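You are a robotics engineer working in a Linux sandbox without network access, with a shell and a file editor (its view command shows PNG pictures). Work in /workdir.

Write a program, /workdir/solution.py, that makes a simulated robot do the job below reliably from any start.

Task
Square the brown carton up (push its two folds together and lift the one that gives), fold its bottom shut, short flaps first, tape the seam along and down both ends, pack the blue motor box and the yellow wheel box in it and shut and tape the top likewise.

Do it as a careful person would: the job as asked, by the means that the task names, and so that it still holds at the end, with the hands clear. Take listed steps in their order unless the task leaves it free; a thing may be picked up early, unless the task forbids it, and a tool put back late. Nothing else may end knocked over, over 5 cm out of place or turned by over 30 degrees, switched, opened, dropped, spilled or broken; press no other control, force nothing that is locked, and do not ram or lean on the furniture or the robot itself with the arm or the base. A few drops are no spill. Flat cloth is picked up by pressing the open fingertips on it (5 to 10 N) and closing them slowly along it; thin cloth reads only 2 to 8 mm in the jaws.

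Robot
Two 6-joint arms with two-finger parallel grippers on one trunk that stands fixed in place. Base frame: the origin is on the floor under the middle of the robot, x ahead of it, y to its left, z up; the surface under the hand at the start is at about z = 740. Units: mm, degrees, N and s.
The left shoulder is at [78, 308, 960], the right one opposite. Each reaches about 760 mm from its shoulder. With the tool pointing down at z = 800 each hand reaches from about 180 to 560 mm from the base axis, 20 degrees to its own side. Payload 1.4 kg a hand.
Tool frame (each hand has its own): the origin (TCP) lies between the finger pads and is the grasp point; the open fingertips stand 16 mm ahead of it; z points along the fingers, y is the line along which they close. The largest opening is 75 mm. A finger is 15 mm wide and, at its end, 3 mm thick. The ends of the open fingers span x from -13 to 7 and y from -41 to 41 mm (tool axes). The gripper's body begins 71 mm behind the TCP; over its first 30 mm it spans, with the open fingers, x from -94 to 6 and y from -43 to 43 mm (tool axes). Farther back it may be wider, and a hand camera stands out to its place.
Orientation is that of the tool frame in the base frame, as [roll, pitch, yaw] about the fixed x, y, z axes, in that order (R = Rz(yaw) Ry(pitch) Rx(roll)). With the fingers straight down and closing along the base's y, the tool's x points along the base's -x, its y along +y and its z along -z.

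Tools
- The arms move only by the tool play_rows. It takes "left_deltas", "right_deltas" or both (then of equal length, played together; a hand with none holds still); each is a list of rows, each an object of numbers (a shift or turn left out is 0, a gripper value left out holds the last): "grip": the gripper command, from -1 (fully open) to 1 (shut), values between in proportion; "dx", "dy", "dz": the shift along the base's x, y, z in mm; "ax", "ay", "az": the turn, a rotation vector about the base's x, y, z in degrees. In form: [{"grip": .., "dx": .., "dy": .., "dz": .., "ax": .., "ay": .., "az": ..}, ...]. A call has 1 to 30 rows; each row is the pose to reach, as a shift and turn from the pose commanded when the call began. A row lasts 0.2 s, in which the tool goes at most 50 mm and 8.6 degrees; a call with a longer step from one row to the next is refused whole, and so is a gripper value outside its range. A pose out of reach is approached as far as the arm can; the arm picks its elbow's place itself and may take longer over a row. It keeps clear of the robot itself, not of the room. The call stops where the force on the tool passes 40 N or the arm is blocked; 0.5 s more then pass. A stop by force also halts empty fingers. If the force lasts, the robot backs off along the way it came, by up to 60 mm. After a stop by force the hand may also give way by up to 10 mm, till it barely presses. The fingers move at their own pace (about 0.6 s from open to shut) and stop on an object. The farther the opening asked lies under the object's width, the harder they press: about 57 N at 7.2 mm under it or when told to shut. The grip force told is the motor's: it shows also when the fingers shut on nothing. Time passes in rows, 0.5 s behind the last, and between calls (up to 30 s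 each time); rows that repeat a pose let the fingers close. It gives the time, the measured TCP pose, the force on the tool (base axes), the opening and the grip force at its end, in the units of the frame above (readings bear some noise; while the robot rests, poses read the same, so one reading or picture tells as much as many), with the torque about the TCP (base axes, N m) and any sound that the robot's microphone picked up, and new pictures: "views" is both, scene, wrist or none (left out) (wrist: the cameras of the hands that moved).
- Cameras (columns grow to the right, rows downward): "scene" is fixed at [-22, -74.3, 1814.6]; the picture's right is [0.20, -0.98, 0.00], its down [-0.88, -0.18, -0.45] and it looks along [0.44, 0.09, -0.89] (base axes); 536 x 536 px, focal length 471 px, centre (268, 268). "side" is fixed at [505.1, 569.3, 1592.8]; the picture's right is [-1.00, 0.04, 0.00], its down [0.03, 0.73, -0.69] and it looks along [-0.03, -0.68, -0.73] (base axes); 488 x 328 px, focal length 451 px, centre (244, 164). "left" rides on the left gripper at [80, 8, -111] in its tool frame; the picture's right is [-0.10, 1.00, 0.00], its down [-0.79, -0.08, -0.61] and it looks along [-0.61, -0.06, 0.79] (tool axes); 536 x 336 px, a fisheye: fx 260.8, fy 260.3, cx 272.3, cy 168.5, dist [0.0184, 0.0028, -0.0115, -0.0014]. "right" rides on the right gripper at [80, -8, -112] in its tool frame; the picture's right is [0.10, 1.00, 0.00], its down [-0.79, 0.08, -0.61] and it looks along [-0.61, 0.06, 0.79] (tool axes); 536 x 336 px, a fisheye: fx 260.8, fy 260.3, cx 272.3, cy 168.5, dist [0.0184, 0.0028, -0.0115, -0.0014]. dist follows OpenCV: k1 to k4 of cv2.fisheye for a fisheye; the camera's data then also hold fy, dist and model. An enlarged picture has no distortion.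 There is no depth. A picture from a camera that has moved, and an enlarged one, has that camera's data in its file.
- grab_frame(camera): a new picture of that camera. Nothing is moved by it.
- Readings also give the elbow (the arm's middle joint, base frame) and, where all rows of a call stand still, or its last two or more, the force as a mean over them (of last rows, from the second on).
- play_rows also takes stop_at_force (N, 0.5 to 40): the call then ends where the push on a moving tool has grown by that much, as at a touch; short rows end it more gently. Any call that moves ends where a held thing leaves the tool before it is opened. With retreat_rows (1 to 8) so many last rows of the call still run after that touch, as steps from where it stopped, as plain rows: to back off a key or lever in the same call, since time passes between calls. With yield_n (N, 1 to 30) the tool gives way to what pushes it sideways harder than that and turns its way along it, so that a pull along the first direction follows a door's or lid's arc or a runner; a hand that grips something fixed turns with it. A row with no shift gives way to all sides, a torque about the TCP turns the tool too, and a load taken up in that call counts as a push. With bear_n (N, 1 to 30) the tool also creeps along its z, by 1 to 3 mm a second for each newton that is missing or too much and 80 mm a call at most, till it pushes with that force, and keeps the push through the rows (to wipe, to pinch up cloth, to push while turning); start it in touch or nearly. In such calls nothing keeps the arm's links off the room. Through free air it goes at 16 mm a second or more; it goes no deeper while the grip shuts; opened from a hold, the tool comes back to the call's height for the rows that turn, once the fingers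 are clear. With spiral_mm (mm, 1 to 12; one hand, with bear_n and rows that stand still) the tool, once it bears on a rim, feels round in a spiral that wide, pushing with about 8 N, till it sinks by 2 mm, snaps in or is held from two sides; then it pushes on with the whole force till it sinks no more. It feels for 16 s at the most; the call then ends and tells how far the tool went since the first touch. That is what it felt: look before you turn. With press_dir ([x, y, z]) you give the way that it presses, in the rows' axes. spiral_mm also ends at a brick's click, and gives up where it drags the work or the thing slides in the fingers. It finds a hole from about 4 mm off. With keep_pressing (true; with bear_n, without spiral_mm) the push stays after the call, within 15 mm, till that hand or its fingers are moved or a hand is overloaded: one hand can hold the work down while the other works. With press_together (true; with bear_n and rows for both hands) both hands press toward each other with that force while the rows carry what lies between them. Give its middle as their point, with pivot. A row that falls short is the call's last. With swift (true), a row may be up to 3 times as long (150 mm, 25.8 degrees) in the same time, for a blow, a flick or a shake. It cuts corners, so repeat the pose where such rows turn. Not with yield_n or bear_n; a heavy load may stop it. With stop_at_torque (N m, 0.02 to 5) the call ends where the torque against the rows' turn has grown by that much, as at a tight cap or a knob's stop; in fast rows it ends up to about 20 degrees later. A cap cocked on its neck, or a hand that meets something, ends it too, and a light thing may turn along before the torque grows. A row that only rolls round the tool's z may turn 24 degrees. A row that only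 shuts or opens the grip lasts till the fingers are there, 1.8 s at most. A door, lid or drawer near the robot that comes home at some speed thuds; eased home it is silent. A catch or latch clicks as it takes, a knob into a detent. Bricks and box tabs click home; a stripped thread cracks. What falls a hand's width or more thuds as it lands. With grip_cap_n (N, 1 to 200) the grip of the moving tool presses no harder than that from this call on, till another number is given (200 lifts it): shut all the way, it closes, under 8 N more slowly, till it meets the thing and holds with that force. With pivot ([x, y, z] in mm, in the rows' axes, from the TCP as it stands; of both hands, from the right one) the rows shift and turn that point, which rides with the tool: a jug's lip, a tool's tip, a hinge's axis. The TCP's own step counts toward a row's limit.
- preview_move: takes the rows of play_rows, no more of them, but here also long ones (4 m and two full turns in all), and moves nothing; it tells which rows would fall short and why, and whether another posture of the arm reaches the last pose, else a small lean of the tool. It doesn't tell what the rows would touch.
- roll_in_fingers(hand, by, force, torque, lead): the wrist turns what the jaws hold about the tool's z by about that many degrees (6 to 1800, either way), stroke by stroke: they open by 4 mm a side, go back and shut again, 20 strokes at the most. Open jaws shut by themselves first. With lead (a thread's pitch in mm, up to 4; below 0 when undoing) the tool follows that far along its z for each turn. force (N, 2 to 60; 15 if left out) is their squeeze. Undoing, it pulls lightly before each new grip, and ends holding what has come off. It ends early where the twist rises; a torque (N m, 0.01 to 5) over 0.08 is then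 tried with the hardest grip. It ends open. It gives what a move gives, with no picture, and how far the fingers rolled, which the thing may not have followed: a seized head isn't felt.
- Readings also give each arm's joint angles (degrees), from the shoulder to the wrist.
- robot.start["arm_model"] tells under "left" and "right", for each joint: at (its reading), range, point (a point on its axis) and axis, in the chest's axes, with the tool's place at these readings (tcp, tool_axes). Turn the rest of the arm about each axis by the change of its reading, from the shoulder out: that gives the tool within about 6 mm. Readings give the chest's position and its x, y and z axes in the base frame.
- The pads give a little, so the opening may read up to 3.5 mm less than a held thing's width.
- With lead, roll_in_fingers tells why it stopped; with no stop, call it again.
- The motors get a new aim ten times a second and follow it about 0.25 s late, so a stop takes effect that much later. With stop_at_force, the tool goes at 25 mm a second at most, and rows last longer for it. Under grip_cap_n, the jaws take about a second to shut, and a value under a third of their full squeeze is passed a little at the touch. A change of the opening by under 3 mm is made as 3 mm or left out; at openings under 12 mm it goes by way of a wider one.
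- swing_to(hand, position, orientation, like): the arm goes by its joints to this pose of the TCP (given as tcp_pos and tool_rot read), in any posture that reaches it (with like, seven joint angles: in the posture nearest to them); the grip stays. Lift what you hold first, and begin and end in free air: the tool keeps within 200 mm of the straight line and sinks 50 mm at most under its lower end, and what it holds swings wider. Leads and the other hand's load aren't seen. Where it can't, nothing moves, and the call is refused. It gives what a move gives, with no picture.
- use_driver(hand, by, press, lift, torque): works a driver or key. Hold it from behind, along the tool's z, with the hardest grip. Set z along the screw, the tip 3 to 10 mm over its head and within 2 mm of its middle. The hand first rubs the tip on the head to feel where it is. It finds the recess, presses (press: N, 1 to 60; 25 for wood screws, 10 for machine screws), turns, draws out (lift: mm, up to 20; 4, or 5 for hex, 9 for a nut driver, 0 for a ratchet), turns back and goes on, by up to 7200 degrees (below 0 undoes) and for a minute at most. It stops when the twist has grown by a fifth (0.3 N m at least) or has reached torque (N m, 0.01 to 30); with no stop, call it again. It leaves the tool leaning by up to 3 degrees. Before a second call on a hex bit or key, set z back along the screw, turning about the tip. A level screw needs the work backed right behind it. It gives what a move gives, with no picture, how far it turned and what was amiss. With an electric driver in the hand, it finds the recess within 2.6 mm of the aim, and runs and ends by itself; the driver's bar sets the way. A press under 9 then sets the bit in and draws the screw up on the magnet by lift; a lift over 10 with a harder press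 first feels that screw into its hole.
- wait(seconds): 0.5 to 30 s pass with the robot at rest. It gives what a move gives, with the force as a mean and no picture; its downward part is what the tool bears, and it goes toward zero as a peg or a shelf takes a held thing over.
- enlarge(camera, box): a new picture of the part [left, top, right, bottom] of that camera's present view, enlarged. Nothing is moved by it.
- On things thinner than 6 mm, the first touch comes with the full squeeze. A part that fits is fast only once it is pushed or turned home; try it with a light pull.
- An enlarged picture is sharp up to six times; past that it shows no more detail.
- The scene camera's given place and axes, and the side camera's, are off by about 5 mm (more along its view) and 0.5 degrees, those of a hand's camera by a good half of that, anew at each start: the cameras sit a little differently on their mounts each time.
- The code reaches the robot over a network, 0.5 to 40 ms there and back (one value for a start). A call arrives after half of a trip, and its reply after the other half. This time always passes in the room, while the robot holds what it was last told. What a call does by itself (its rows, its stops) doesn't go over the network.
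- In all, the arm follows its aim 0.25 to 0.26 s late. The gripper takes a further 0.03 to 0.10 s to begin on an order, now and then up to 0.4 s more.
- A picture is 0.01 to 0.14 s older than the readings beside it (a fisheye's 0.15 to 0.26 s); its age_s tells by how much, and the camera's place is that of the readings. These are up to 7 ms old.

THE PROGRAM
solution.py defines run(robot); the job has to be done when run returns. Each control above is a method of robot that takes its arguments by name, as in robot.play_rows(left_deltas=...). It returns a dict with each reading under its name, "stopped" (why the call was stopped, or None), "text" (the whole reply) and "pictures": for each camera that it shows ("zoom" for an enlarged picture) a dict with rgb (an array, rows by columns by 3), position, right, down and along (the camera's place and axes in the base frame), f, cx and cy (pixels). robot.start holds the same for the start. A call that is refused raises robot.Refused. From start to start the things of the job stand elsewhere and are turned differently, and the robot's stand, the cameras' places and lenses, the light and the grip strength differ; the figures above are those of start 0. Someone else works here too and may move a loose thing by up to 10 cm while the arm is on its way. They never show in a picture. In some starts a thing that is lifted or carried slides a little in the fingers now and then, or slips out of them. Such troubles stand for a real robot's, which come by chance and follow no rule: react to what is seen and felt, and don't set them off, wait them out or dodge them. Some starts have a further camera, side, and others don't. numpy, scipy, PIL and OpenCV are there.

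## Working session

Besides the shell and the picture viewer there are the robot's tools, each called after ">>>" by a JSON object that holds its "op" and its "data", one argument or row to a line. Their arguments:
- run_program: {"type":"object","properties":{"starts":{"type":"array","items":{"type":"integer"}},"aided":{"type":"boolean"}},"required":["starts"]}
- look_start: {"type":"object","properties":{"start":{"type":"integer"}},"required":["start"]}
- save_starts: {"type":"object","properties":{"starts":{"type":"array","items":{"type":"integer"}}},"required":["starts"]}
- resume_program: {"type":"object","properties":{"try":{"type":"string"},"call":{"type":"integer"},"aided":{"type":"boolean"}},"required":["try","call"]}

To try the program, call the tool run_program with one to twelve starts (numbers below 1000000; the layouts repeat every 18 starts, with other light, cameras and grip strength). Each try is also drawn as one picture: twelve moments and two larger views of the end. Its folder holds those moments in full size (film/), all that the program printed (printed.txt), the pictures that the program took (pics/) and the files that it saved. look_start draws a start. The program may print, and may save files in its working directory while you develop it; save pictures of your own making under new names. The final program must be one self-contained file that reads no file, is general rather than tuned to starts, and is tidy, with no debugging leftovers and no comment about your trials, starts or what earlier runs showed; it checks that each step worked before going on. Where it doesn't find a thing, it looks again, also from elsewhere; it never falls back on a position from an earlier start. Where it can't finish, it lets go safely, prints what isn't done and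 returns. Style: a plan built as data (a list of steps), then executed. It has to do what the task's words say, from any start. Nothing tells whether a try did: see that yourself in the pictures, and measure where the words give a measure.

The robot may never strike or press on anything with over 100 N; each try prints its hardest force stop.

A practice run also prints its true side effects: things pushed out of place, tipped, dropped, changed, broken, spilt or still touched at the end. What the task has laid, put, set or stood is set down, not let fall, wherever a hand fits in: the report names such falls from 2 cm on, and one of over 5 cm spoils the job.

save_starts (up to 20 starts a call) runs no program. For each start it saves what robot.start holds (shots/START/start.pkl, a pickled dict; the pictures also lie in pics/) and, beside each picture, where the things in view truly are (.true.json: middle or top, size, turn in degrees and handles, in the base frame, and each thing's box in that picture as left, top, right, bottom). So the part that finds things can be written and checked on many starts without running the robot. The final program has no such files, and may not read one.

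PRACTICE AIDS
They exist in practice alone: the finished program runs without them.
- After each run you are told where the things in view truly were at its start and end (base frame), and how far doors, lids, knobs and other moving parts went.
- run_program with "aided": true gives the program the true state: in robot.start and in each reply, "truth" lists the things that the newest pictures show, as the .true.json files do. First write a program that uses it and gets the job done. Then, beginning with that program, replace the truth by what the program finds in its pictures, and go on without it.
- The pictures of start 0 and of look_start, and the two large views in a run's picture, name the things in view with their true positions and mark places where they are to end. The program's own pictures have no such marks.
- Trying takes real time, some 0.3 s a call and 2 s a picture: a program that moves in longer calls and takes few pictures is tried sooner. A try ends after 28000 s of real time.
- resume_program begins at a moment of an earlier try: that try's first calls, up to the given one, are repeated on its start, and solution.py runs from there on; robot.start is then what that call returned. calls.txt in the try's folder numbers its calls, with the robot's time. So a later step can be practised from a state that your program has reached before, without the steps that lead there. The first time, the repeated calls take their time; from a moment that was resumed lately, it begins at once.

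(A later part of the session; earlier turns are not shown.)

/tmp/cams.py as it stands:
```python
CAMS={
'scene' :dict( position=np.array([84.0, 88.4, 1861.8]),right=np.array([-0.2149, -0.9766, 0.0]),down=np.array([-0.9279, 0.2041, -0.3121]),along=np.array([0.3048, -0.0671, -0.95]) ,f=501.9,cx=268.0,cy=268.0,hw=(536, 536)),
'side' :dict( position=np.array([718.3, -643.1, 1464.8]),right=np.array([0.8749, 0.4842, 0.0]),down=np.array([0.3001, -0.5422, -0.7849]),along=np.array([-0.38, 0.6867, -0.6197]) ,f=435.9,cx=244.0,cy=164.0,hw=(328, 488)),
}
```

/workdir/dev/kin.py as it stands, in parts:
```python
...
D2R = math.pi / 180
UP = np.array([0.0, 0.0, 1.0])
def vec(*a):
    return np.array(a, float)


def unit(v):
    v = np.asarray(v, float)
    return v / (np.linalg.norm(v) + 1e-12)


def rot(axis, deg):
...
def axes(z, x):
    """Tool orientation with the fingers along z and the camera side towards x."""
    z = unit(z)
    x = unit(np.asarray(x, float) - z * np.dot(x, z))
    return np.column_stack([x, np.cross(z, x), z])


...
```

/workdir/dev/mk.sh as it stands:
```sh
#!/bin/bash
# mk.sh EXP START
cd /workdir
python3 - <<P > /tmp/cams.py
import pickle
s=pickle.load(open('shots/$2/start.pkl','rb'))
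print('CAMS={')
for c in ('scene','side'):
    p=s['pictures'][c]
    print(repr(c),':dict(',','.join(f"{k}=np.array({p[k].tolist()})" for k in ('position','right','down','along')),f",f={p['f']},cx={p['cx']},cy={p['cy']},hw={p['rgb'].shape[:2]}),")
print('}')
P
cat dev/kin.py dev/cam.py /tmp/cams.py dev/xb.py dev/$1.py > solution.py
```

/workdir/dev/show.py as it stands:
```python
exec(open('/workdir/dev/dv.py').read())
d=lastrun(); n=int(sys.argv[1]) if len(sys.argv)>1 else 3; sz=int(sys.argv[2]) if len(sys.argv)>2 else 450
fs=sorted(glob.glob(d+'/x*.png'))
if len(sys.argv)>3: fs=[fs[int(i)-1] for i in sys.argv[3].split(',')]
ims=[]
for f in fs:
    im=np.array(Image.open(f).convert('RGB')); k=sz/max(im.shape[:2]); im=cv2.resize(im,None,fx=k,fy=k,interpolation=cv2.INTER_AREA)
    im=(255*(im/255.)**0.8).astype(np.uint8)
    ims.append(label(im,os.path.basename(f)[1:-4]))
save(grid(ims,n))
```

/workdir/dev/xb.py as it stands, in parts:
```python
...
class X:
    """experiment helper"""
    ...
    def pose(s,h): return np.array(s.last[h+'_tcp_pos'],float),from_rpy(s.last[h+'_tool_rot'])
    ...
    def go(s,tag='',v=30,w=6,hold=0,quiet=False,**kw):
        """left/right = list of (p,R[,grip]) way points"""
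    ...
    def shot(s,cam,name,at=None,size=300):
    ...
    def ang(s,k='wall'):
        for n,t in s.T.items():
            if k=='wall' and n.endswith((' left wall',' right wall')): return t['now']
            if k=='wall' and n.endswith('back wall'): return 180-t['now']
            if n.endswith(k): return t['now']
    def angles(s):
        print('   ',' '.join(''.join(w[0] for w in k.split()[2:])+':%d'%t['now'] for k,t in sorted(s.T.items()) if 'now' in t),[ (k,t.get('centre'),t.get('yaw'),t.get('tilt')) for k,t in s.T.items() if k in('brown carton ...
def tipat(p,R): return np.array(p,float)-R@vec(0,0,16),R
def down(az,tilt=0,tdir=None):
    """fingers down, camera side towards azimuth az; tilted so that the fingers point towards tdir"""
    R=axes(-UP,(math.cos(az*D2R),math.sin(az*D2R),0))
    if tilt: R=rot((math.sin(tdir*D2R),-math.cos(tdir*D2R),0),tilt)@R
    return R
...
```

View /workdir/v/a.png

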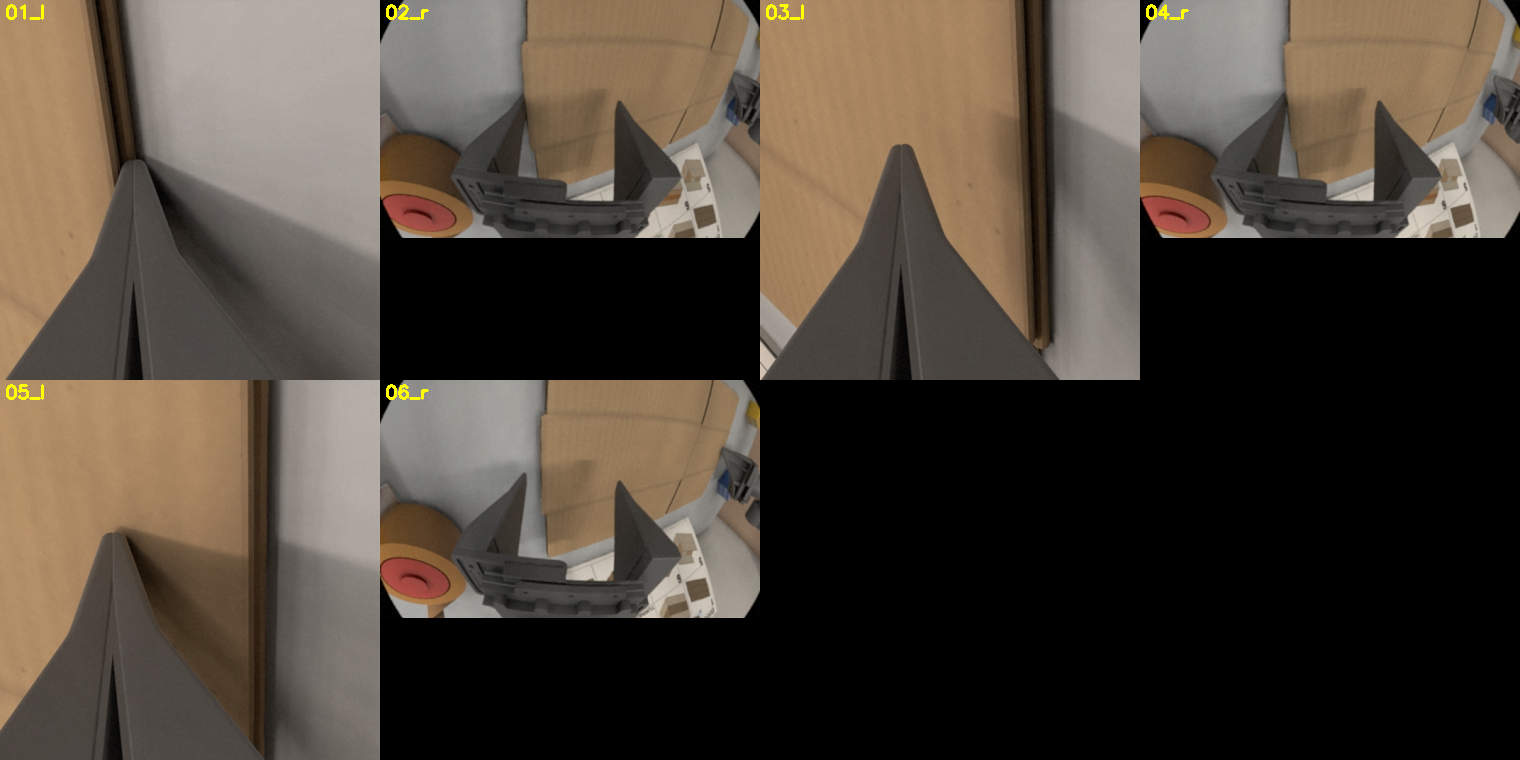

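```bash
cd /workdir; cat >> dev/xb.py <<'E'
def settle(x,h,p,n=2,**kw):
    """bring the reading onto p"""
    for i in range(n):
        e=np.array(p)-x.pose(h)[0]
        if abs(e[2])<0.5 and np.linalg.norm(e)<2: break
        x.go('s',**{h:(x.cmd[h][0]+e,None)},quiet=True,**kw)
def ctr(x):
    """flat carton: y of the left fold, x of wall"""
    for n,off in (('brown carton',120),('brown carton left wall',85),('brown carton back wall',290),('brown carton right wall',325)):
        if n in x.T: c=x.T[n]['centre']; return c[0],c[1]+off
E
cat > dev/e3.py <<'E'
def run(robot):
    x=X(robot)
    x.go('a',left=((430,240,900),down(180),1),right=((430,-220,900),down(180),1),quiet=True)
    RL=down(180,30,-90); RR=down(180,20,90)
    for hl,hr in ((0,0),(2,8),(4,10),(2,5),(0,8),(5,7),(2,11)):
        x.tr(x.r.grab_frame(camera='scene')); cx,yl=ctr(x); yr=yl-410
        x.go('b',left=tipat((cx,yl+14,765),RL),right=tipat((cx,yr-14,765),RR),quiet=True)
        x.go('t',left=tipat((cx,yl+14,735),RL),right=tipat((cx,yr-14,735),RR),v=6,quiet=True)
        tl,tr=x.pose('left')[0],x.pose('right')[0]
        pl,pr=tl+(0,0,hl),tr+(0,0,hr)
        x.go('u',left=(pl+(0,0,.7),RL),right=(pr+(0,0,.7),RR),quiet=True)
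        x.go('in',left=(pl+(0,-15,.7),RL),right=(pr+(0,15,.7),RR),v=4,quiet=True)
        o=f"VAR {hl} {hr} table {tl[2]} {tr[2]} h {x.pose('left')[0][2]-tl[2]:.1f} {x.pose('right')[0][2]-tr[2]:.1f} :"
        x.go('in',left=(pl+(0,-20,.7),RL),right=(pr+(0,20,.7),RR),v=4,quiet=True)
        for k in range(0,5):
            x.go('push',left=(pl+(0,-22-7*k,1),RL),right=(pr+(0,24+8*k,25),RR),v=5,quiet=True)
            x.tr(x.r.grab_frame(camera='right'))
            o+=f" {x.last['right_contact_force'][1]:.0f}N/{x.ang():.0f}"
            if x.ang()>5: break
        print(o)
        x.go('out',right=[(pr+(0,20,3),RR),(pr+(0,0,3),RR),(pr+(0,0,30),RR)],left=[(pl+(0,-18,1),RL),(pl+(0,0,2),RL),(pl+(0,0,30),RL)],quiet=True,v=8)
E
dev/mk.sh e3 9
```

```text
(no output)
```

>>> {"op": "run_program", "data": {
  "starts": [9],
  "aided": true
}}

```text
start 9: the program ran to its end; ended at 98 s after 116 calls; force stops 0; side effects: none; picture: runs/011_start9/film.png
truly, at the start (base frame, mm): blue motor box middle [545.0, 365.0, 764.0], turned -132.0 degrees; brown carton inside top [385.0, 85.0, 828.0], turned -90.0 degrees; yellow wheel box middle [311.0, 380.0, 760.0], turned 75.0 degrees; red tape gun middle [454.0, -346.0, 769.0], turned 10.0 degrees; brown carton right bottom flap middle [340.0, -120.0, 745.0], turned to -0.0 degrees (shut 90.0, open 0.0); brown carton right wall middle [430.0, -120.0, 745.0], turned to 2.0 degrees (shut 90.0, open 0.0); brown carton back bottom flap middle [336.0, -85.0, 752.0], turned to 0.0 degrees (shut 90.0, open 0.0); brown carton back wall middle [430.0, -85.0, 752.0], turned to 178.0 degrees (shut 90.0, open 0.0); brown carton right top flap middle [520.0, -120.0, 745.0], turned to -0.0 degrees (shut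 90.0, open 0.0); brown carton back top flap middle [524.0, -85.0, 752.0], turned to 0.0 degrees (shut 90.0, open 0.0)
truly, at the end (base frame, mm): blue motor box middle [545.0, 365.0, 764.0], turned -132.0 degrees; brown carton inside top [387.0, 87.0, 828.0], turned -90.0 degrees; yellow wheel box middle [311.0, 380.0, 760.0], turned 75.0 degrees; brown carton left wall middle [432.0, 122.0, 749.0], turned to 2.0 degrees (shut 90.0, open 0.0); brown carton right wall middle [431.0, -119.0, 745.0], turned to 2.0 degrees (shut 90.0, open 0.0); red tape gun middle [454.0, -346.0, 769.0], turned 10.0 degrees; brown carton left bottom flap middle [342.0, 122.0, 749.0], turned to 0.0 degrees (shut 90.0, open 0.0); brown carton left top flap middle [522.0, 121.0, 749.0], turned to 0.0 degrees (shut 90.0, open 0.0); brown carton right top flap middle [521.0, -119.0, 745.0], turned to -0.0 degrees (shut 90.0, open 0.0); brown carton back wall middle [431.0, -83.0, 752.0], turned to 178.0 degrees (shut 90.0, open 0.0); brown carton right bottom flap middle [341.0, -118.0, 745.0], turned to -0.0 degrees (shut 90.0, open 0.0); brown carton front bottom flap middle [338.0, 87.0, 742.0], turned to 0.0 degrees (shut 90.0, open 0.0); brown carton back top flap middle [525.0, -84.0, 752.0], turned to 0.0 degrees (shut 90.0, open 0.0); brown carton back bottom flap middle [338.0, -83.0, 752.0], turned to 0.0 degrees (shut 90.0, open 0.0); brown carton front top flap middle [526.0, 86.0, 742.0], turned to 0.0 degrees (shut 90.0, open 0.0); leaflet middle [729.0, 0.0, 873.0], turned -90.0 degrees
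truly, parts that move: brown carton right bottom flap turns from 90 (shut) to 0 (open) degrees: -0 at the start, -0 to -0 on the way, -0 at the end; brown carton right wall turns from 90 (shut) to 0 (open) degrees: 2 at the start, 2 to 7.7 on the way, 2 at the end; brown carton back bottom flap turns from 90 (shut) to 0 (open) degrees: 0 at the start, 0 to 0 on the way, 0 at the end; brown carton back wall turns from 90 (shut) to 0 (open) degrees: 178 at the start, 172.3 to 178 on the way, 178 at the end; brown carton right top flap turns from 90 (shut) to 0 (open) degrees: -0 at the start, -0 to -0 on the way, -0 at the end; brown carton back top flap turns from 90 (shut) to 0 (open) degrees: 0 at the start, 0 to 0 on the way, 0 at the end; brown carton left wall turns from 90 (shut) to 0 (open) degrees: 2 at the start, 2 to 7.7 on the way, 2 at the end; brown carton left bottom flap turns from 90 (shut) to 0 (open) degrees: 0 at the start, 0 to 0 on the way, 0 at the end
VAR 0 0 table 755.7 753.5 h 1.3 1.4 : -4N/2 -6N/2 -10N/2 -11N/2 -14N/2
VAR 2 8 table 755.7 753.5 h 1.8 8.1 : -4N/2 -6N/2 -9N/2 -11N/7
VAR 4 10 table 755.8 753.8 h 4.4 11.2 : -3N/2 -6N/2 -10N/2 -12N/6
VAR 2 5 table 755.8 753.5 h 2.8 5.6 : -3N/2 -7N/2 -9N/2 -11N/2 -14N/2
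VAR 0 8 table 756.0 753.7 h 0.9 8.1 : -3N/2 -6N/2 -8N/2 -10N/4 -14N/7
VAR 5 7 table 755.8 753.5 h 3.8 6.8 : -4N/2 -7N/2 -10N/2 -12N/2 -14N/2
VAR 2 11 table 755.4 753.4 h 2.4 11.6 : -3N/2 -6N/2 -9N/2 -10N/3 -14N/8
```

```bash
cd /workdir
cat > dev/e3.py <<'E'
def run(robot):
    x=X(robot)
    def look(): x.shot('scene','s',at=(430,50,800),size=600); x.angles()
    def low(p,R): return np.array(p,float)-R@vec(0,-37.5,16),R
    x.go('a',left=((430,240,900),down(180),1),right=((430,-190,900),down(180),-1),quiet=True)
    RL=down(180,35,-90); RR=down(180,22,90)
    cx,yl=430,205; yr=yl-410
    x.go('b',left=tipat((cx,yl+14,765),RL),right=low((cx,yr-14,765),RR),quiet=True)
    x.go('t',left=tipat((cx,yl+14,735),RL),right=low((cx,yr-14,735),RR),v=6,quiet=True)
    tl,tr=x.pose('left')[0],x.pose('right')[0]
    pl,pr=tl+(0,0,2),tr+(0,0,9.5)
    x.go('u',left=(pl+(0,0,.7),RL),right=(pr+(0,0,.7),RR),quiet=True)
    x.go('in',left=(pl+(0,-20,.7),RL),right=(pr+(0,20,.7),RR),v=4,quiet=True)
    x.go('push',left=[(pl+(0,-28,1),RL),(pl+(0,-48,1),RL)],right=[(pr+(0,30,20),RR),(pr+(0,54,25),RR)],v=5)
    look()
    def cor(a,dy=0,dz=0): return low((430,-35-170*math.cos(a*D2R)+dy,744+170*math.sin(a*D2R)+dz),RR)
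    x.go('arc',left=(pl+(0,-25,0),RL),right=cor(25,20,0),v=8); look()
    for a,dy,dz in ((45,5,-5),(65,-3,-15),(85,-5,-26),(102,-3,-30)):
        x.go('arc%d'%a,right=cor(a,dy,dz),v=8)
    look()
    x.go('press',right=cor(102,-3,-40),v=4)
    x.go('lout',left=[(pl+(0,50,10),RL),((400,400,930),down(180))],quiet=True); look()
    for a in (120,135,150):
        x.go('arc%d'%a,right=cor(a,-3-0.6*(a-102),-40),v=8); look()
    x.go('up',right=[cor(a,-3-0.6*(a-102),-40+(150-a)) for a in (135,120,105,90)],v=10); look()
E
dev/mk.sh e3 9
```

```text
(no output)
```

>>> {"op": "run_program", "data": {
  "starts": [9],
  "aided": true
}}

```text
start 9: the program ran to its end; ended at 35 s after 25 calls; force stops 2, the hardest at 47 N; side effects: none; picture: runs/012_start9/film.png
truly, at the start (base frame, mm): blue motor box middle [545.0, 365.0, 764.0], turned -132.0 degrees; brown carton inside top [385.0, 85.0, 828.0], turned -90.0 degrees; yellow wheel box middle [311.0, 380.0, 760.0], turned 75.0 degrees; red tape gun middle [454.0, -346.0, 769.0], turned 10.0 degrees; brown carton right bottom flap middle [340.0, -120.0, 745.0], turned to -0.0 degrees (shut 90.0, open 0.0); brown carton right wall middle [430.0, -120.0, 745.0], turned to 2.0 degrees (shut 90.0, open 0.0); brown carton back bottom flap middle [336.0, -85.0, 752.0], turned to 0.0 degrees (shut 90.0, open 0.0); brown carton back wall middle [430.0, -85.0, 752.0], turned to 178.0 degrees (shut 90.0, open 0.0); brown carton right top flap middle [520.0, -120.0, 745.0], turned to -0.0 degrees (shut 90.0, open 0.0); brown carton back top flap middle [524.0, -85.0, 752.0], turned to 0.0 degrees (shut 90.0, open 0.0)
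truly, at the end (base frame, mm): brown carton middle [429.0, 69.0, 742.0], turned -91.0 degrees; blue motor box middle [545.0, 365.0, 764.0], turned -132.0 degrees; brown carton inside top [384.0, 70.0, 828.0], turned -91.0 degrees; yellow wheel box middle [311.0, 380.0, 760.0], turned 75.0 degrees; brown carton back wall middle [429.0, 79.0, 915.0], turned to 86.8 degrees (shut 90.0, open 0.0); brown carton back top flap middle [523.0, 77.0, 915.0], turned to 0.0 degrees (shut 90.0, open 0.0); brown carton back bottom flap middle [335.0, 80.0, 915.0], turned to 0.0 degrees (shut 90.0, open 0.0); brown carton right wall middle [427.0, -48.0, 829.0], turned to 93.2 degrees (shut 90.0, open 0.0); brown carton right top flap middle [517.0, -49.0, 828.0], turned to -0.0 degrees (shut 90.0, open 0.0); brown carton right bottom flap middle [337.0, -47.0, 828.0], turned to -0.0 degrees (shut 90.0, open 0.0); brown carton left wall middle [430.0, 196.0, 828.0], turned to 93.2 degrees (shut 90.0, open 0.0); brown carton left bottom flap middle [340.0, 197.0, 828.0], turned to -0.0 degrees (shut 90.0, open 0.0); brown carton front top flap middle [522.0, 68.0, 742.0], turned to 0.1 degrees (shut 90.0, open 0.0); brown carton left top flap middle [520.0, 194.0, 829.0], turned to 1.1 degrees (shut 90.0, open 0.0); brown carton front bottom flap middle [335.0, 70.0, 742.0], turned to 0.1 degrees (shut 90.0, open 0.0); leaflet middle [729.0, 0.0, 873.0], turned -90.0 degrees
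truly, parts that move: brown carton right bottom flap turns from 90 (shut) to 0 (open) degrees: -0 at the start, -0 to -0 on the way, -0 at the end; brown carton right wall turns from 90 (shut) to 0 (open) degrees: 2 at the start, 2 to 135 on the way, 93.2 at the end; brown carton back bottom flap turns from 90 (shut) to 0 (open) degrees: 0 at the start, 0 to 0 on the way, 0 at the end; brown carton back wall turns from 90 (shut) to 0 (open) degrees: 178 at the start, 45 to 178 on the way, 86.8 at the end; brown carton right top flap turns from 90 (shut) to 0 (open) degrees: -0 at the start, -0 to -0 on the way, -0 at the end; brown carton back top flap turns from 90 (shut) to 0 (open) degrees: 0 at the start, 0 to 0 on the way, 0 at the end; brown carton left wall turns from 90 (shut) to 0 (open) degrees: 2 at the start, 2 to 135 on the way, 93.2 at the end; brown carton left bottom flap turns from 90 (shut) to 0 (open) degrees: 0 at the start, 0 to 0 on the way, -0 at the end
push |l p[426.8 205.5 756. ] e[-2.3 26.6 -2.6] r[ 6.6  0.5 -0.4] F[ 1.2 21.4 18.4] w0.0 |r p[ 428.1 -167.6  793.5] e[ -1.6 -31.3  -8.9] r[-8.3 -0.5  1.3] F[ -2.9 -11.9  -0.3] w75.0
    bbf:0 btf:0 bw:177 fbf:0 ftf:0 lbf:0 ltf:0 lw:2 rbf:0 rtf:0 rw:2 []
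arc |l p[428.2 210.4 756.7] e[-0.9  8.5 -0.9] r[2.5 0.3 0.2] F[1.9 4.6 3.7] w0.0 |r p[ 427.3 -164.3  836.7] e[ -2.7 -24.   -8. ] r[-6.9 -0.2  0.9] F[ 0.4 -6.9 -0.8] w75.0
    bbf:0 btf:0 bw:177 fbf:0 ftf:0 lbf:0 ltf:0 lw:2 rbf:0 rtf:0 rw:2 []
arc45 |r p[ 427.4 -146.7  880.4] e[ -2.6 -25.3  -7.7] r[-7.4  0.1  0.7] F[-3.4 -7.8 -0.1] w75.0
arc65 |r p[426.6 -97.5 910.3] e[ -3.4 -16.4  -1.7] r[-4.4  0.2  0.4] F[-3.7 -7.4  6.4] w75.0
arc85 |r p[425.3 -60.6 923. ] e[ -4.7 -34.6   6.8] r[-8.5 -0.5  0.4] F[  5.2 -13.6  28. ] w75.0
arc102 |r p[428.1  31.5 914.4] e[-1.9  5.4  5.2] r[ 1.9  0.9 -0.8] F[-6.5 -3.1  2.2] w74.7
    bbf:0 btf:0 bw:54 fbf:0 ftf:0 lbf:0 ltf:2 lw:125 rbf:0 rtf:0 rw:125 [('brown carton', [425.0, 26.0, 742.0], -93.0, 0)]
press |r p[427.6  29.4 903.3] e[-2.4  3.3  4.1] r[ 1.4  0.8 -0.6] F[4.3 2.9 2.8] w75.0
    bbf:0 btf:0 bw:47 fbf:0 ftf:0 lbf:0 ltf:1 lw:132 rbf:0 rtf:0 rw:132 [('brown carton', [422.0, 8.0, 742.0], -93.0, 0)]
arc120 |r p[428.3  57.  891.4] e[-1.7 -8.  11.3] r[-1.2  0.3 -0.5] F[-3.6 -9.8 15.5] w75.0
    bbf:0 btf:0 bw:45 fbf:0 ftf:0 lbf:0 ltf:1 lw:135 rbf:0 rtf:0 rw:135 [('brown carton', [422.0, 28.0, 742.0], -93.0, 0)]
arc135 |r p[422.4  53.  885.8] e[ -7.6 -38.2  32.7] r[-5.8  1.3 -0.5] F[-0.2 -3.3  7.8] w75.0 STOP row 5 (right hand): passed its limit at 45 N (the readings are from af stops so far: 1, the hardest at 45 N
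    bbf:0 btf:0 bw:45 fbf:0 ftf:0 lbf:0 ltf:1 lw:135 rbf:0 rtf:0 rw:135 [('brown carton', [421.0, 28.0, 742.0], -93.0, 0)]
arc150 |r p[415.5  48.9 879.7] e[-14.5 -60.3  61.8] r[-8.1  3.1 -0.6] F[-1.6 -2.7  7.5] w75.0 STOP row 7 (right hand): passed its limit at 47 N (the readings are from af stops so far: 2, the hardest at 47 N
    bbf:0 btf:0 bw:45 fbf:0 ftf:0 lbf:0 ltf:1 lw:135 rbf:0 rtf:0 rw:135 [('brown carton', [420.0, 28.0, 742.0], -93.0, 0)]
up |r p[433.9   5.  957.5] e[ 3.9  7.  -5.4] r[ 1.1 -0.5 -0.2] F[5.9 2.5 0.7] w75.0 stops so far: 2, the hardest at 47 N
    bbf:0 btf:0 bw:86 fbf:0 ftf:0 lbf:0 ltf:1 lw:93 rbf:0 rtf:0 rw:93 []
```

```bash
cd /workdir; python3 dev/show.py 4 330
```

```text
(no output)
```

View /workdir/v/a.png

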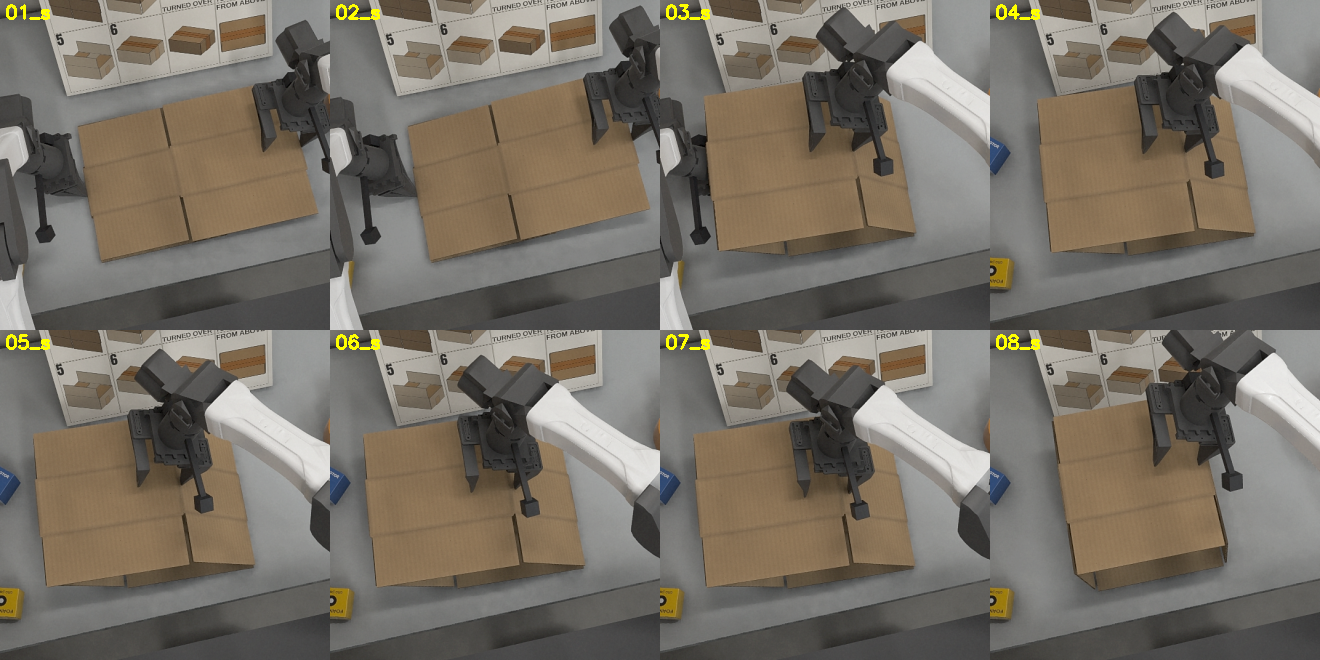

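```bash
cd /workdir
cat > dev/e5.py <<'E'
def run(robot):
    x=X(robot)
    def look(at=(430,70,850),size=600): x.shot('scene','s',at=at,size=size); x.angles()
    C=vec(429,74,829); a=vec(0,1,0); n=vec(1,0,0)
    def chuck(C,phi,gap):
        Q=rot(a,phi); d=Q@unit(n-UP); z=a*math.cos(30*D2R)+d*math.sin(30*D2R); R=axes(z,-d)
        return C-a*(124+gap)-R@vec(7,0,16),R
    RL=axes(unit((0.3,-0.8,-0.5)),(-1,0,0))
    def tail(C,gap): return tipat(C+a*(124+gap),RL)
    x.go('a',right=[((400,-130,960),down(180,20,90),-0.7),(*chuck(C+(0,0,60),0,40),-0.7)],left=[((400,330,930),down(180),1),(*tail(C+(0,0,60),40),1)])
    x.go('b',right=chuck(C,0,25),left=tail(C,25))
    x.go('c',right=chuck(C,0,-11),left=tail(C,-11),v=6); look()
    H=C+(-30,0,92)
    x.go('d',right=chuck(H,0,-11),left=tail(H,-11),v=15); look()
    x.go('e',right=[chuck(H,p,-11) for p in (15,30,45)],left=tail(H,-11),v=15); look()
    x.go('e',right=[chuck(H,p,-11) for p in (60,75,90)],left=tail(H,-11),v=15); look()
    G=vec(H[0],H[1],877)
    x.go('f',right=chuck(G,90,-11),left=tail(G,-11),v=8); look()
    x.go('g',right=chuck(G,90,40),left=tail(G,40),v=8); look()
    print(x.T)
E
dev/mk.sh e5 9
```

```text
(no output)
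```

>>> {"op": "resume_program", "data": {
  "try": "012_start9",
  "call": 25,
  "aided": true
}}

```text
start 9: the program ran to its end; ended at 53 s after 14 calls; force stops 2, the hardest at 47 N; side effects: carton right is still touched; picture: runs/013_start9/film.png
truly, at the start (base frame, mm): blue motor box middle [545.0, 365.0, 764.0], turned -132.0 degrees; brown carton inside top [385.0, 85.0, 828.0], turned -90.0 degrees; yellow wheel box middle [311.0, 380.0, 760.0], turned 75.0 degrees; red tape gun middle [454.0, -346.0, 769.0], turned 10.0 degrees; brown carton right bottom flap middle [340.0, -120.0, 745.0], turned to -0.0 degrees (shut 90.0, open 0.0); brown carton right wall middle [430.0, -120.0, 745.0], turned to 2.0 degrees (shut 90.0, open 0.0); brown carton back bottom flap middle [336.0, -85.0, 752.0], turned to 0.0 degrees (shut 90.0, open 0.0); brown carton back wall middle [430.0, -85.0, 752.0], turned to 178.0 degrees (shut 90.0, open 0.0); brown carton right top flap middle [520.0, -120.0, 745.0], turned to -0.0 degrees (shut 90.0, open 0.0); brown carton back top flap middle [524.0, -85.0, 752.0], turned to 0.0 degrees (shut 90.0, open 0.0)
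truly, at the end (base frame, mm): brown carton middle [404.0, -12.0, 742.0], turned -90.0 degrees; blue motor box middle [545.0, 365.0, 764.0], turned -132.0 degrees; brown carton inside top [360.0, -11.0, 828.0], turned -90.0 degrees; yellow wheel box middle [311.0, 380.0, 760.0], turned 75.0 degrees; brown carton right wall middle [404.0, -102.0, 823.0], turned to 111.6 degrees (shut 90.0, open 0.0); brown carton right bottom flap middle [314.0, -101.0, 823.0], turned to -0.0 degrees (shut 90.0, open 0.0); brown carton right top flap middle [493.0, -103.0, 823.0], turned to -0.0 degrees (shut 90.0, open 0.0); brown carton left wall middle [406.0, 141.0, 822.0], turned to 111.6 degrees (shut 90.0, open 0.0); brown carton left bottom flap middle [316.0, 142.0, 822.0], turned to -0.0 degrees (shut 90.0, open 0.0); brown carton back wall middle [405.0, 51.0, 903.0], turned to 68.4 degrees (shut 90.0, open 0.0); brown carton left top flap middle [496.0, 140.0, 822.0], turned to 1.1 degrees (shut 90.0, open 0.0); brown carton back bottom flap middle [311.0, 52.0, 903.0], turned to 0.0 degrees (shut 90.0, open 0.0); brown carton back top flap middle [499.0, 50.0, 903.0], turned to 0.0 degrees (shut 90.0, open 0.0); brown carton front bottom flap middle [310.0, -11.0, 742.0], turned to 0.1 degrees (shut 90.0, open 0.0); brown carton front top flap middle [498.0, -12.0, 742.0], turned to 0.2 degrees (shut 90.0, open 0.0); red tape gun middle [454.0, -346.0, 769.0], turned 10.0 degrees
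truly, parts that move: brown carton right bottom flap turns from 90 (shut) to 0 (open) degrees: -0 at the start, -0 to -0 on the way, -0 at the end; brown carton right wall turns from 90 (shut) to 0 (open) degrees: 2 at the start, 2 to 135 on the way, 111.6 at the end; brown carton back bottom flap turns from 90 (shut) to 0 (open) degrees: 0 at the start, 0 to 0 on the way, 0 at the end; brown carton back wall turns from 90 (shut) to 0 (open) degrees: 178 at the start, 45 to 178 on the way, 68.4 at the end; brown carton right top flap turns from 90 (shut) to 0 (open) degrees: -0 at the start, -0 to -0 on the way, -0 at the end; brown carton back top flap turns from 90 (shut) to 0 (open) degrees: 0 at the start, 0 to 0 on the way, 0 at the end; brown carton left wall turns from 90 (shut) to 0 (open) degrees: 2 at the start, 2 to 135 on the way, 111.6 at the end; brown carton left bottom flap turns from 90 (shut) to 0 (open) degrees: 0 at the start, 0 to 0 on the way, -0 at the end
.93], 'pivot': [357.0, -102.0, 823.0], 'now': -0.0, 'shut_open': [90.0, 0.0]}, 'brown carton right top flap': {'name': 'brown carton right top flap', 'centre': [493.0, -103.0, 823.0], 'handles': [[528.0, -103.0, 823.0]], 'moves': 'turns', 'axis': [0.0, 0.37, 0.93], 'pivot': [450.0, -102.0, 823.0], 'now': -0.0, 'shut_open': [90.0, 0.0]}, 'brown carton left wall': {'name': 'brown carton left wall', 'centre': [406.0, 141.0, 822.0], 'moves': 'turns', 'axis': [-1.0, 0.01, 0.0], 'pivot': [406.0, 171.0, 902.0], 'now': 111.6, 'shut_open': [90.0, 0.0]}, 'brown carton left bottom flap': {'name': 'brown carton left bottom flap', 'centre': [316.0, 142.0, 822.0], 'handles': [[281.0, 152.0, 847.0]], 'moves': 'turns', 'axis': [0.0, 0.37, 0.93], 'pivot': [359.0, 142.0, 822.0], 'now': -0.0, 'shut_open': [90.0,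 0.0]}, 'brown carton back wall': {'name': 'brown carton back wall', 'centre': [405.0, 51.0, 903.0], 'moves': 'turns', 'axis': [-1.0, 0.01, 0.0], 'pivot': [404.0, -69.0, 902.0], 'now': 68.4, 'shut_open': [90.0, 0.0]}, 'brown carton left top flap': {'name': 'brown carton left top flap', 'centre': [496.0, 140.0, 822.0], 'handles': [[530.0, 139.0, 823.0]], 'moves': 'turns', 'axis': [0.0, -0.37, -0.93], 'pivot': [452.0, 141.0, 822.0], 'now': 1.1, 'shut_open': [90.0, 0.0]}, 'brown carton back bottom flap': {'name': 'brown carton back bottom flap', 'centre': [311.0, 52.0, 903.0], 'handles': [[276.0, 13.0, 903.0]], 'moves': 'turns', 'axis': [-0.01, -1.0, 0.0], 'pivot': [354.0, 51.0, 903.0], 'now': 0.0, 'shut_open': [90.0, 0.0]}, 'brown carton back top flap': {'name': 'brown carton back top flap', 'centre': [499.0, 50.0, 903.0], 'handles': [[533.0, 50.0, 903.0]], 'moves': 'turns', 'axis': [0.01, 1.0, 0.0], 'pivot': [455.0, 51.0, 903.0], 'now': 0.0, 'shut_open': [90.0, 0.0]}, 'brown carton front bottom flap': {'name': 'brown carton front bottom flap', 'centre': [310.0, -11.0, 742.0], 'handles': [[276.0, 28.0, 742.0]], 'moves': 'turns', 'axis': [0.01, 1.0, 0.0], 'pivot': [354.0, -11.0, 742.0], 'now': 0.1, 'shut_open': [90.0, 0.0]}, 'brown carton front top flap': {'name': 'brown carton front top flap', 'centre': [498.0, -12.0, 742.0], 'handles': [[533.0, -13.0, 742.0]], 'moves': 'turns', 'axis': [-0.01, -1.0, 0.0], 'pivot': [455.0, -12.0, 742.0], 'now': 0.2, 'shut_open': [90.0, 0.0]}, 'red tape gun': {'name': 'red tape gun', 'centre': [454.0, -346.0, 769.0], 'size': [307.0, 125.0, 58.0], 'yaw': 10.0, 'tilt': 0, 'foot_top_z': [740.0, 798.0], 'handles': [[365.0, -379.0, 769.0]]}}
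```

```bash
cd /workdir; python3 dev/show.py 3 380; grep -v '^{' $(ls -d runs/* | tail -1)/printed.txt | cut -c1-250
```

```text
a |l p[424.4 251.5 897.7] e[0.2 0.6 0.6] r[ 0.5 -0.2 -0.2] F[0.4 0.3 1.7] w0.0 |r p[ 426.9 -107.1  890.3] e[-0.7  0.3 -0.1] r[ 0.1 -0.3 -0.2] F[ 0.2 -1.3  1.4] w63.9 stops so far: 2, the hardest at 47 N
b |l p[425.3 235.6 838.1] e[ 1.1 -0.3  1. ] r[ 0.2 -0.3 -0.3] F[-0.7  0.7  2.9] w0.0 |r p[426.4 -91.5 831.5] e[-1.2  0.9  1.1] r[ 0.2 -0.2  0.1] F[-2.9 -0.4  3. ] w63.9 stops so far: 2, the hardest at 47 N
c |l p[429.4 209.5 829.9] e[ 5.2  9.6 -7.2] r[ 3.2 -1.5  0.9] F[ 4.  11.8 -1. ] w0.0 |r p[429.5 -61.7 825.8] e[ 1.9 -5.3 -4.6] r[-0.9  0.3 -1.6] F[ -1.1 -10.1   1.1] w63.9 stops so far: 2, the hardest at 47 N
    bbf:0 btf:0 bw:89 fbf:0 ftf:0 lbf:0 ltf:1 lw:90 rbf:0 rtf:0 rw:90 []
d |l p[396.2 203.5 923.9] e[ 2.   3.6 -5.2] r[ 1.9 -0.4  0.7] F[ 2.4  2.9 -2.1] w0.0 |r p[399.8 -57.9 920.9] e[ 2.2 -1.5 -1.5] r[-0.3 -0.5 -0.6] F[ 1.9 -1.1 -1.7] w63.9 stops so far: 2, the hardest at 47 N
    bbf:0 btf:0 bw:69 fbf:0 ftf:0 lbf:0 ltf:1 lw:110 rbf:0 rtf:0 rw:110 []
e |l p[396.1 203.2 924.4] e[ 1.9  3.3 -4.7] r[ 1.6 -0.3  0.6] F[ 1.7  2.4 -2.4] w0.0 |r p[399.1 -57.3 923.5] e[ 0.1 -0.9  0.6] r[ 0.1 -0.8 -0.5] F[-2.9 -1.5  1.1] w63.9 stops so far: 2, the hardest at 47 N
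    bbf:0 btf:0 bw:72 fbf:0 ftf:0 lbf:0 ltf:1 lw:107 rbf:0 rtf:0 rw:107 [('brown carton', [413.0, 50.0, 764.0], -92.0, 10)]
e |l p[396.4 205.3 922.8] e[ 2.2  5.4 -6.3] r[ 2.3 -0.2  1. ] F[-1.1  5.1  0.1] w0.0 |r p[408.5 -55.3 937.7] e[ 8.1  1.1 15.3] r[ 4.7 -2.6 -1.8] F[-0.3 -2.2  7.4] w63.9 stops so far: 2, the hardest at 47 N
    bbf:0 btf:0 bw:69 fbf:0 ftf:0 lbf:0 ltf:1 lw:110 rbf:0 rtf:0 rw:110 [('brown carton', [409.0, 47.0, 762.0], -90.0, 10)]
f |l p[396.  205.3 879.3] e[ 1.8  5.4 -5.8] r[ 2.3 -0.1  0.8] F[-0.1  1.8  0.5] w0.0 |r p[401.5 -55.  888.9] e[ 1.1  1.4 10.5] r[ 2.8 -0.9 -1. ] F[-0.5 -1.2  5.5] w63.6 stops so far: 2, the hardest at 47 N
    bbf:0 btf:0 bw:45 fbf:0 ftf:0 lbf:0 ltf:1 lw:135 rbf:0 rtf:0 rw:135 [('brown carton', [405.0, -14.0, 754.0], -91.0, 6)]
g |l p[394.3 251.5 884.2] e[ 0.1  0.6 -0.9] r[0.2 0.2 0.2] F[-4.2 -4.4 -0.1] w0.0 |r p[ 399.  -107.3  879. ] e[-1.4  0.1  0.6] r[ 0.1 -0.5 -0.2] F[-3.4  0.7  1. ] w63.9 stops so far: 2, the hardest at 47 N
    bbf:0 btf:0 bw:68 fbf:0 ftf:0 lbf:0 ltf:1 lw:111 rbf:0 rtf:0 rw:111 [('brown carton', [404.0, -12.0, 742.0], -90.0, 0)]
```

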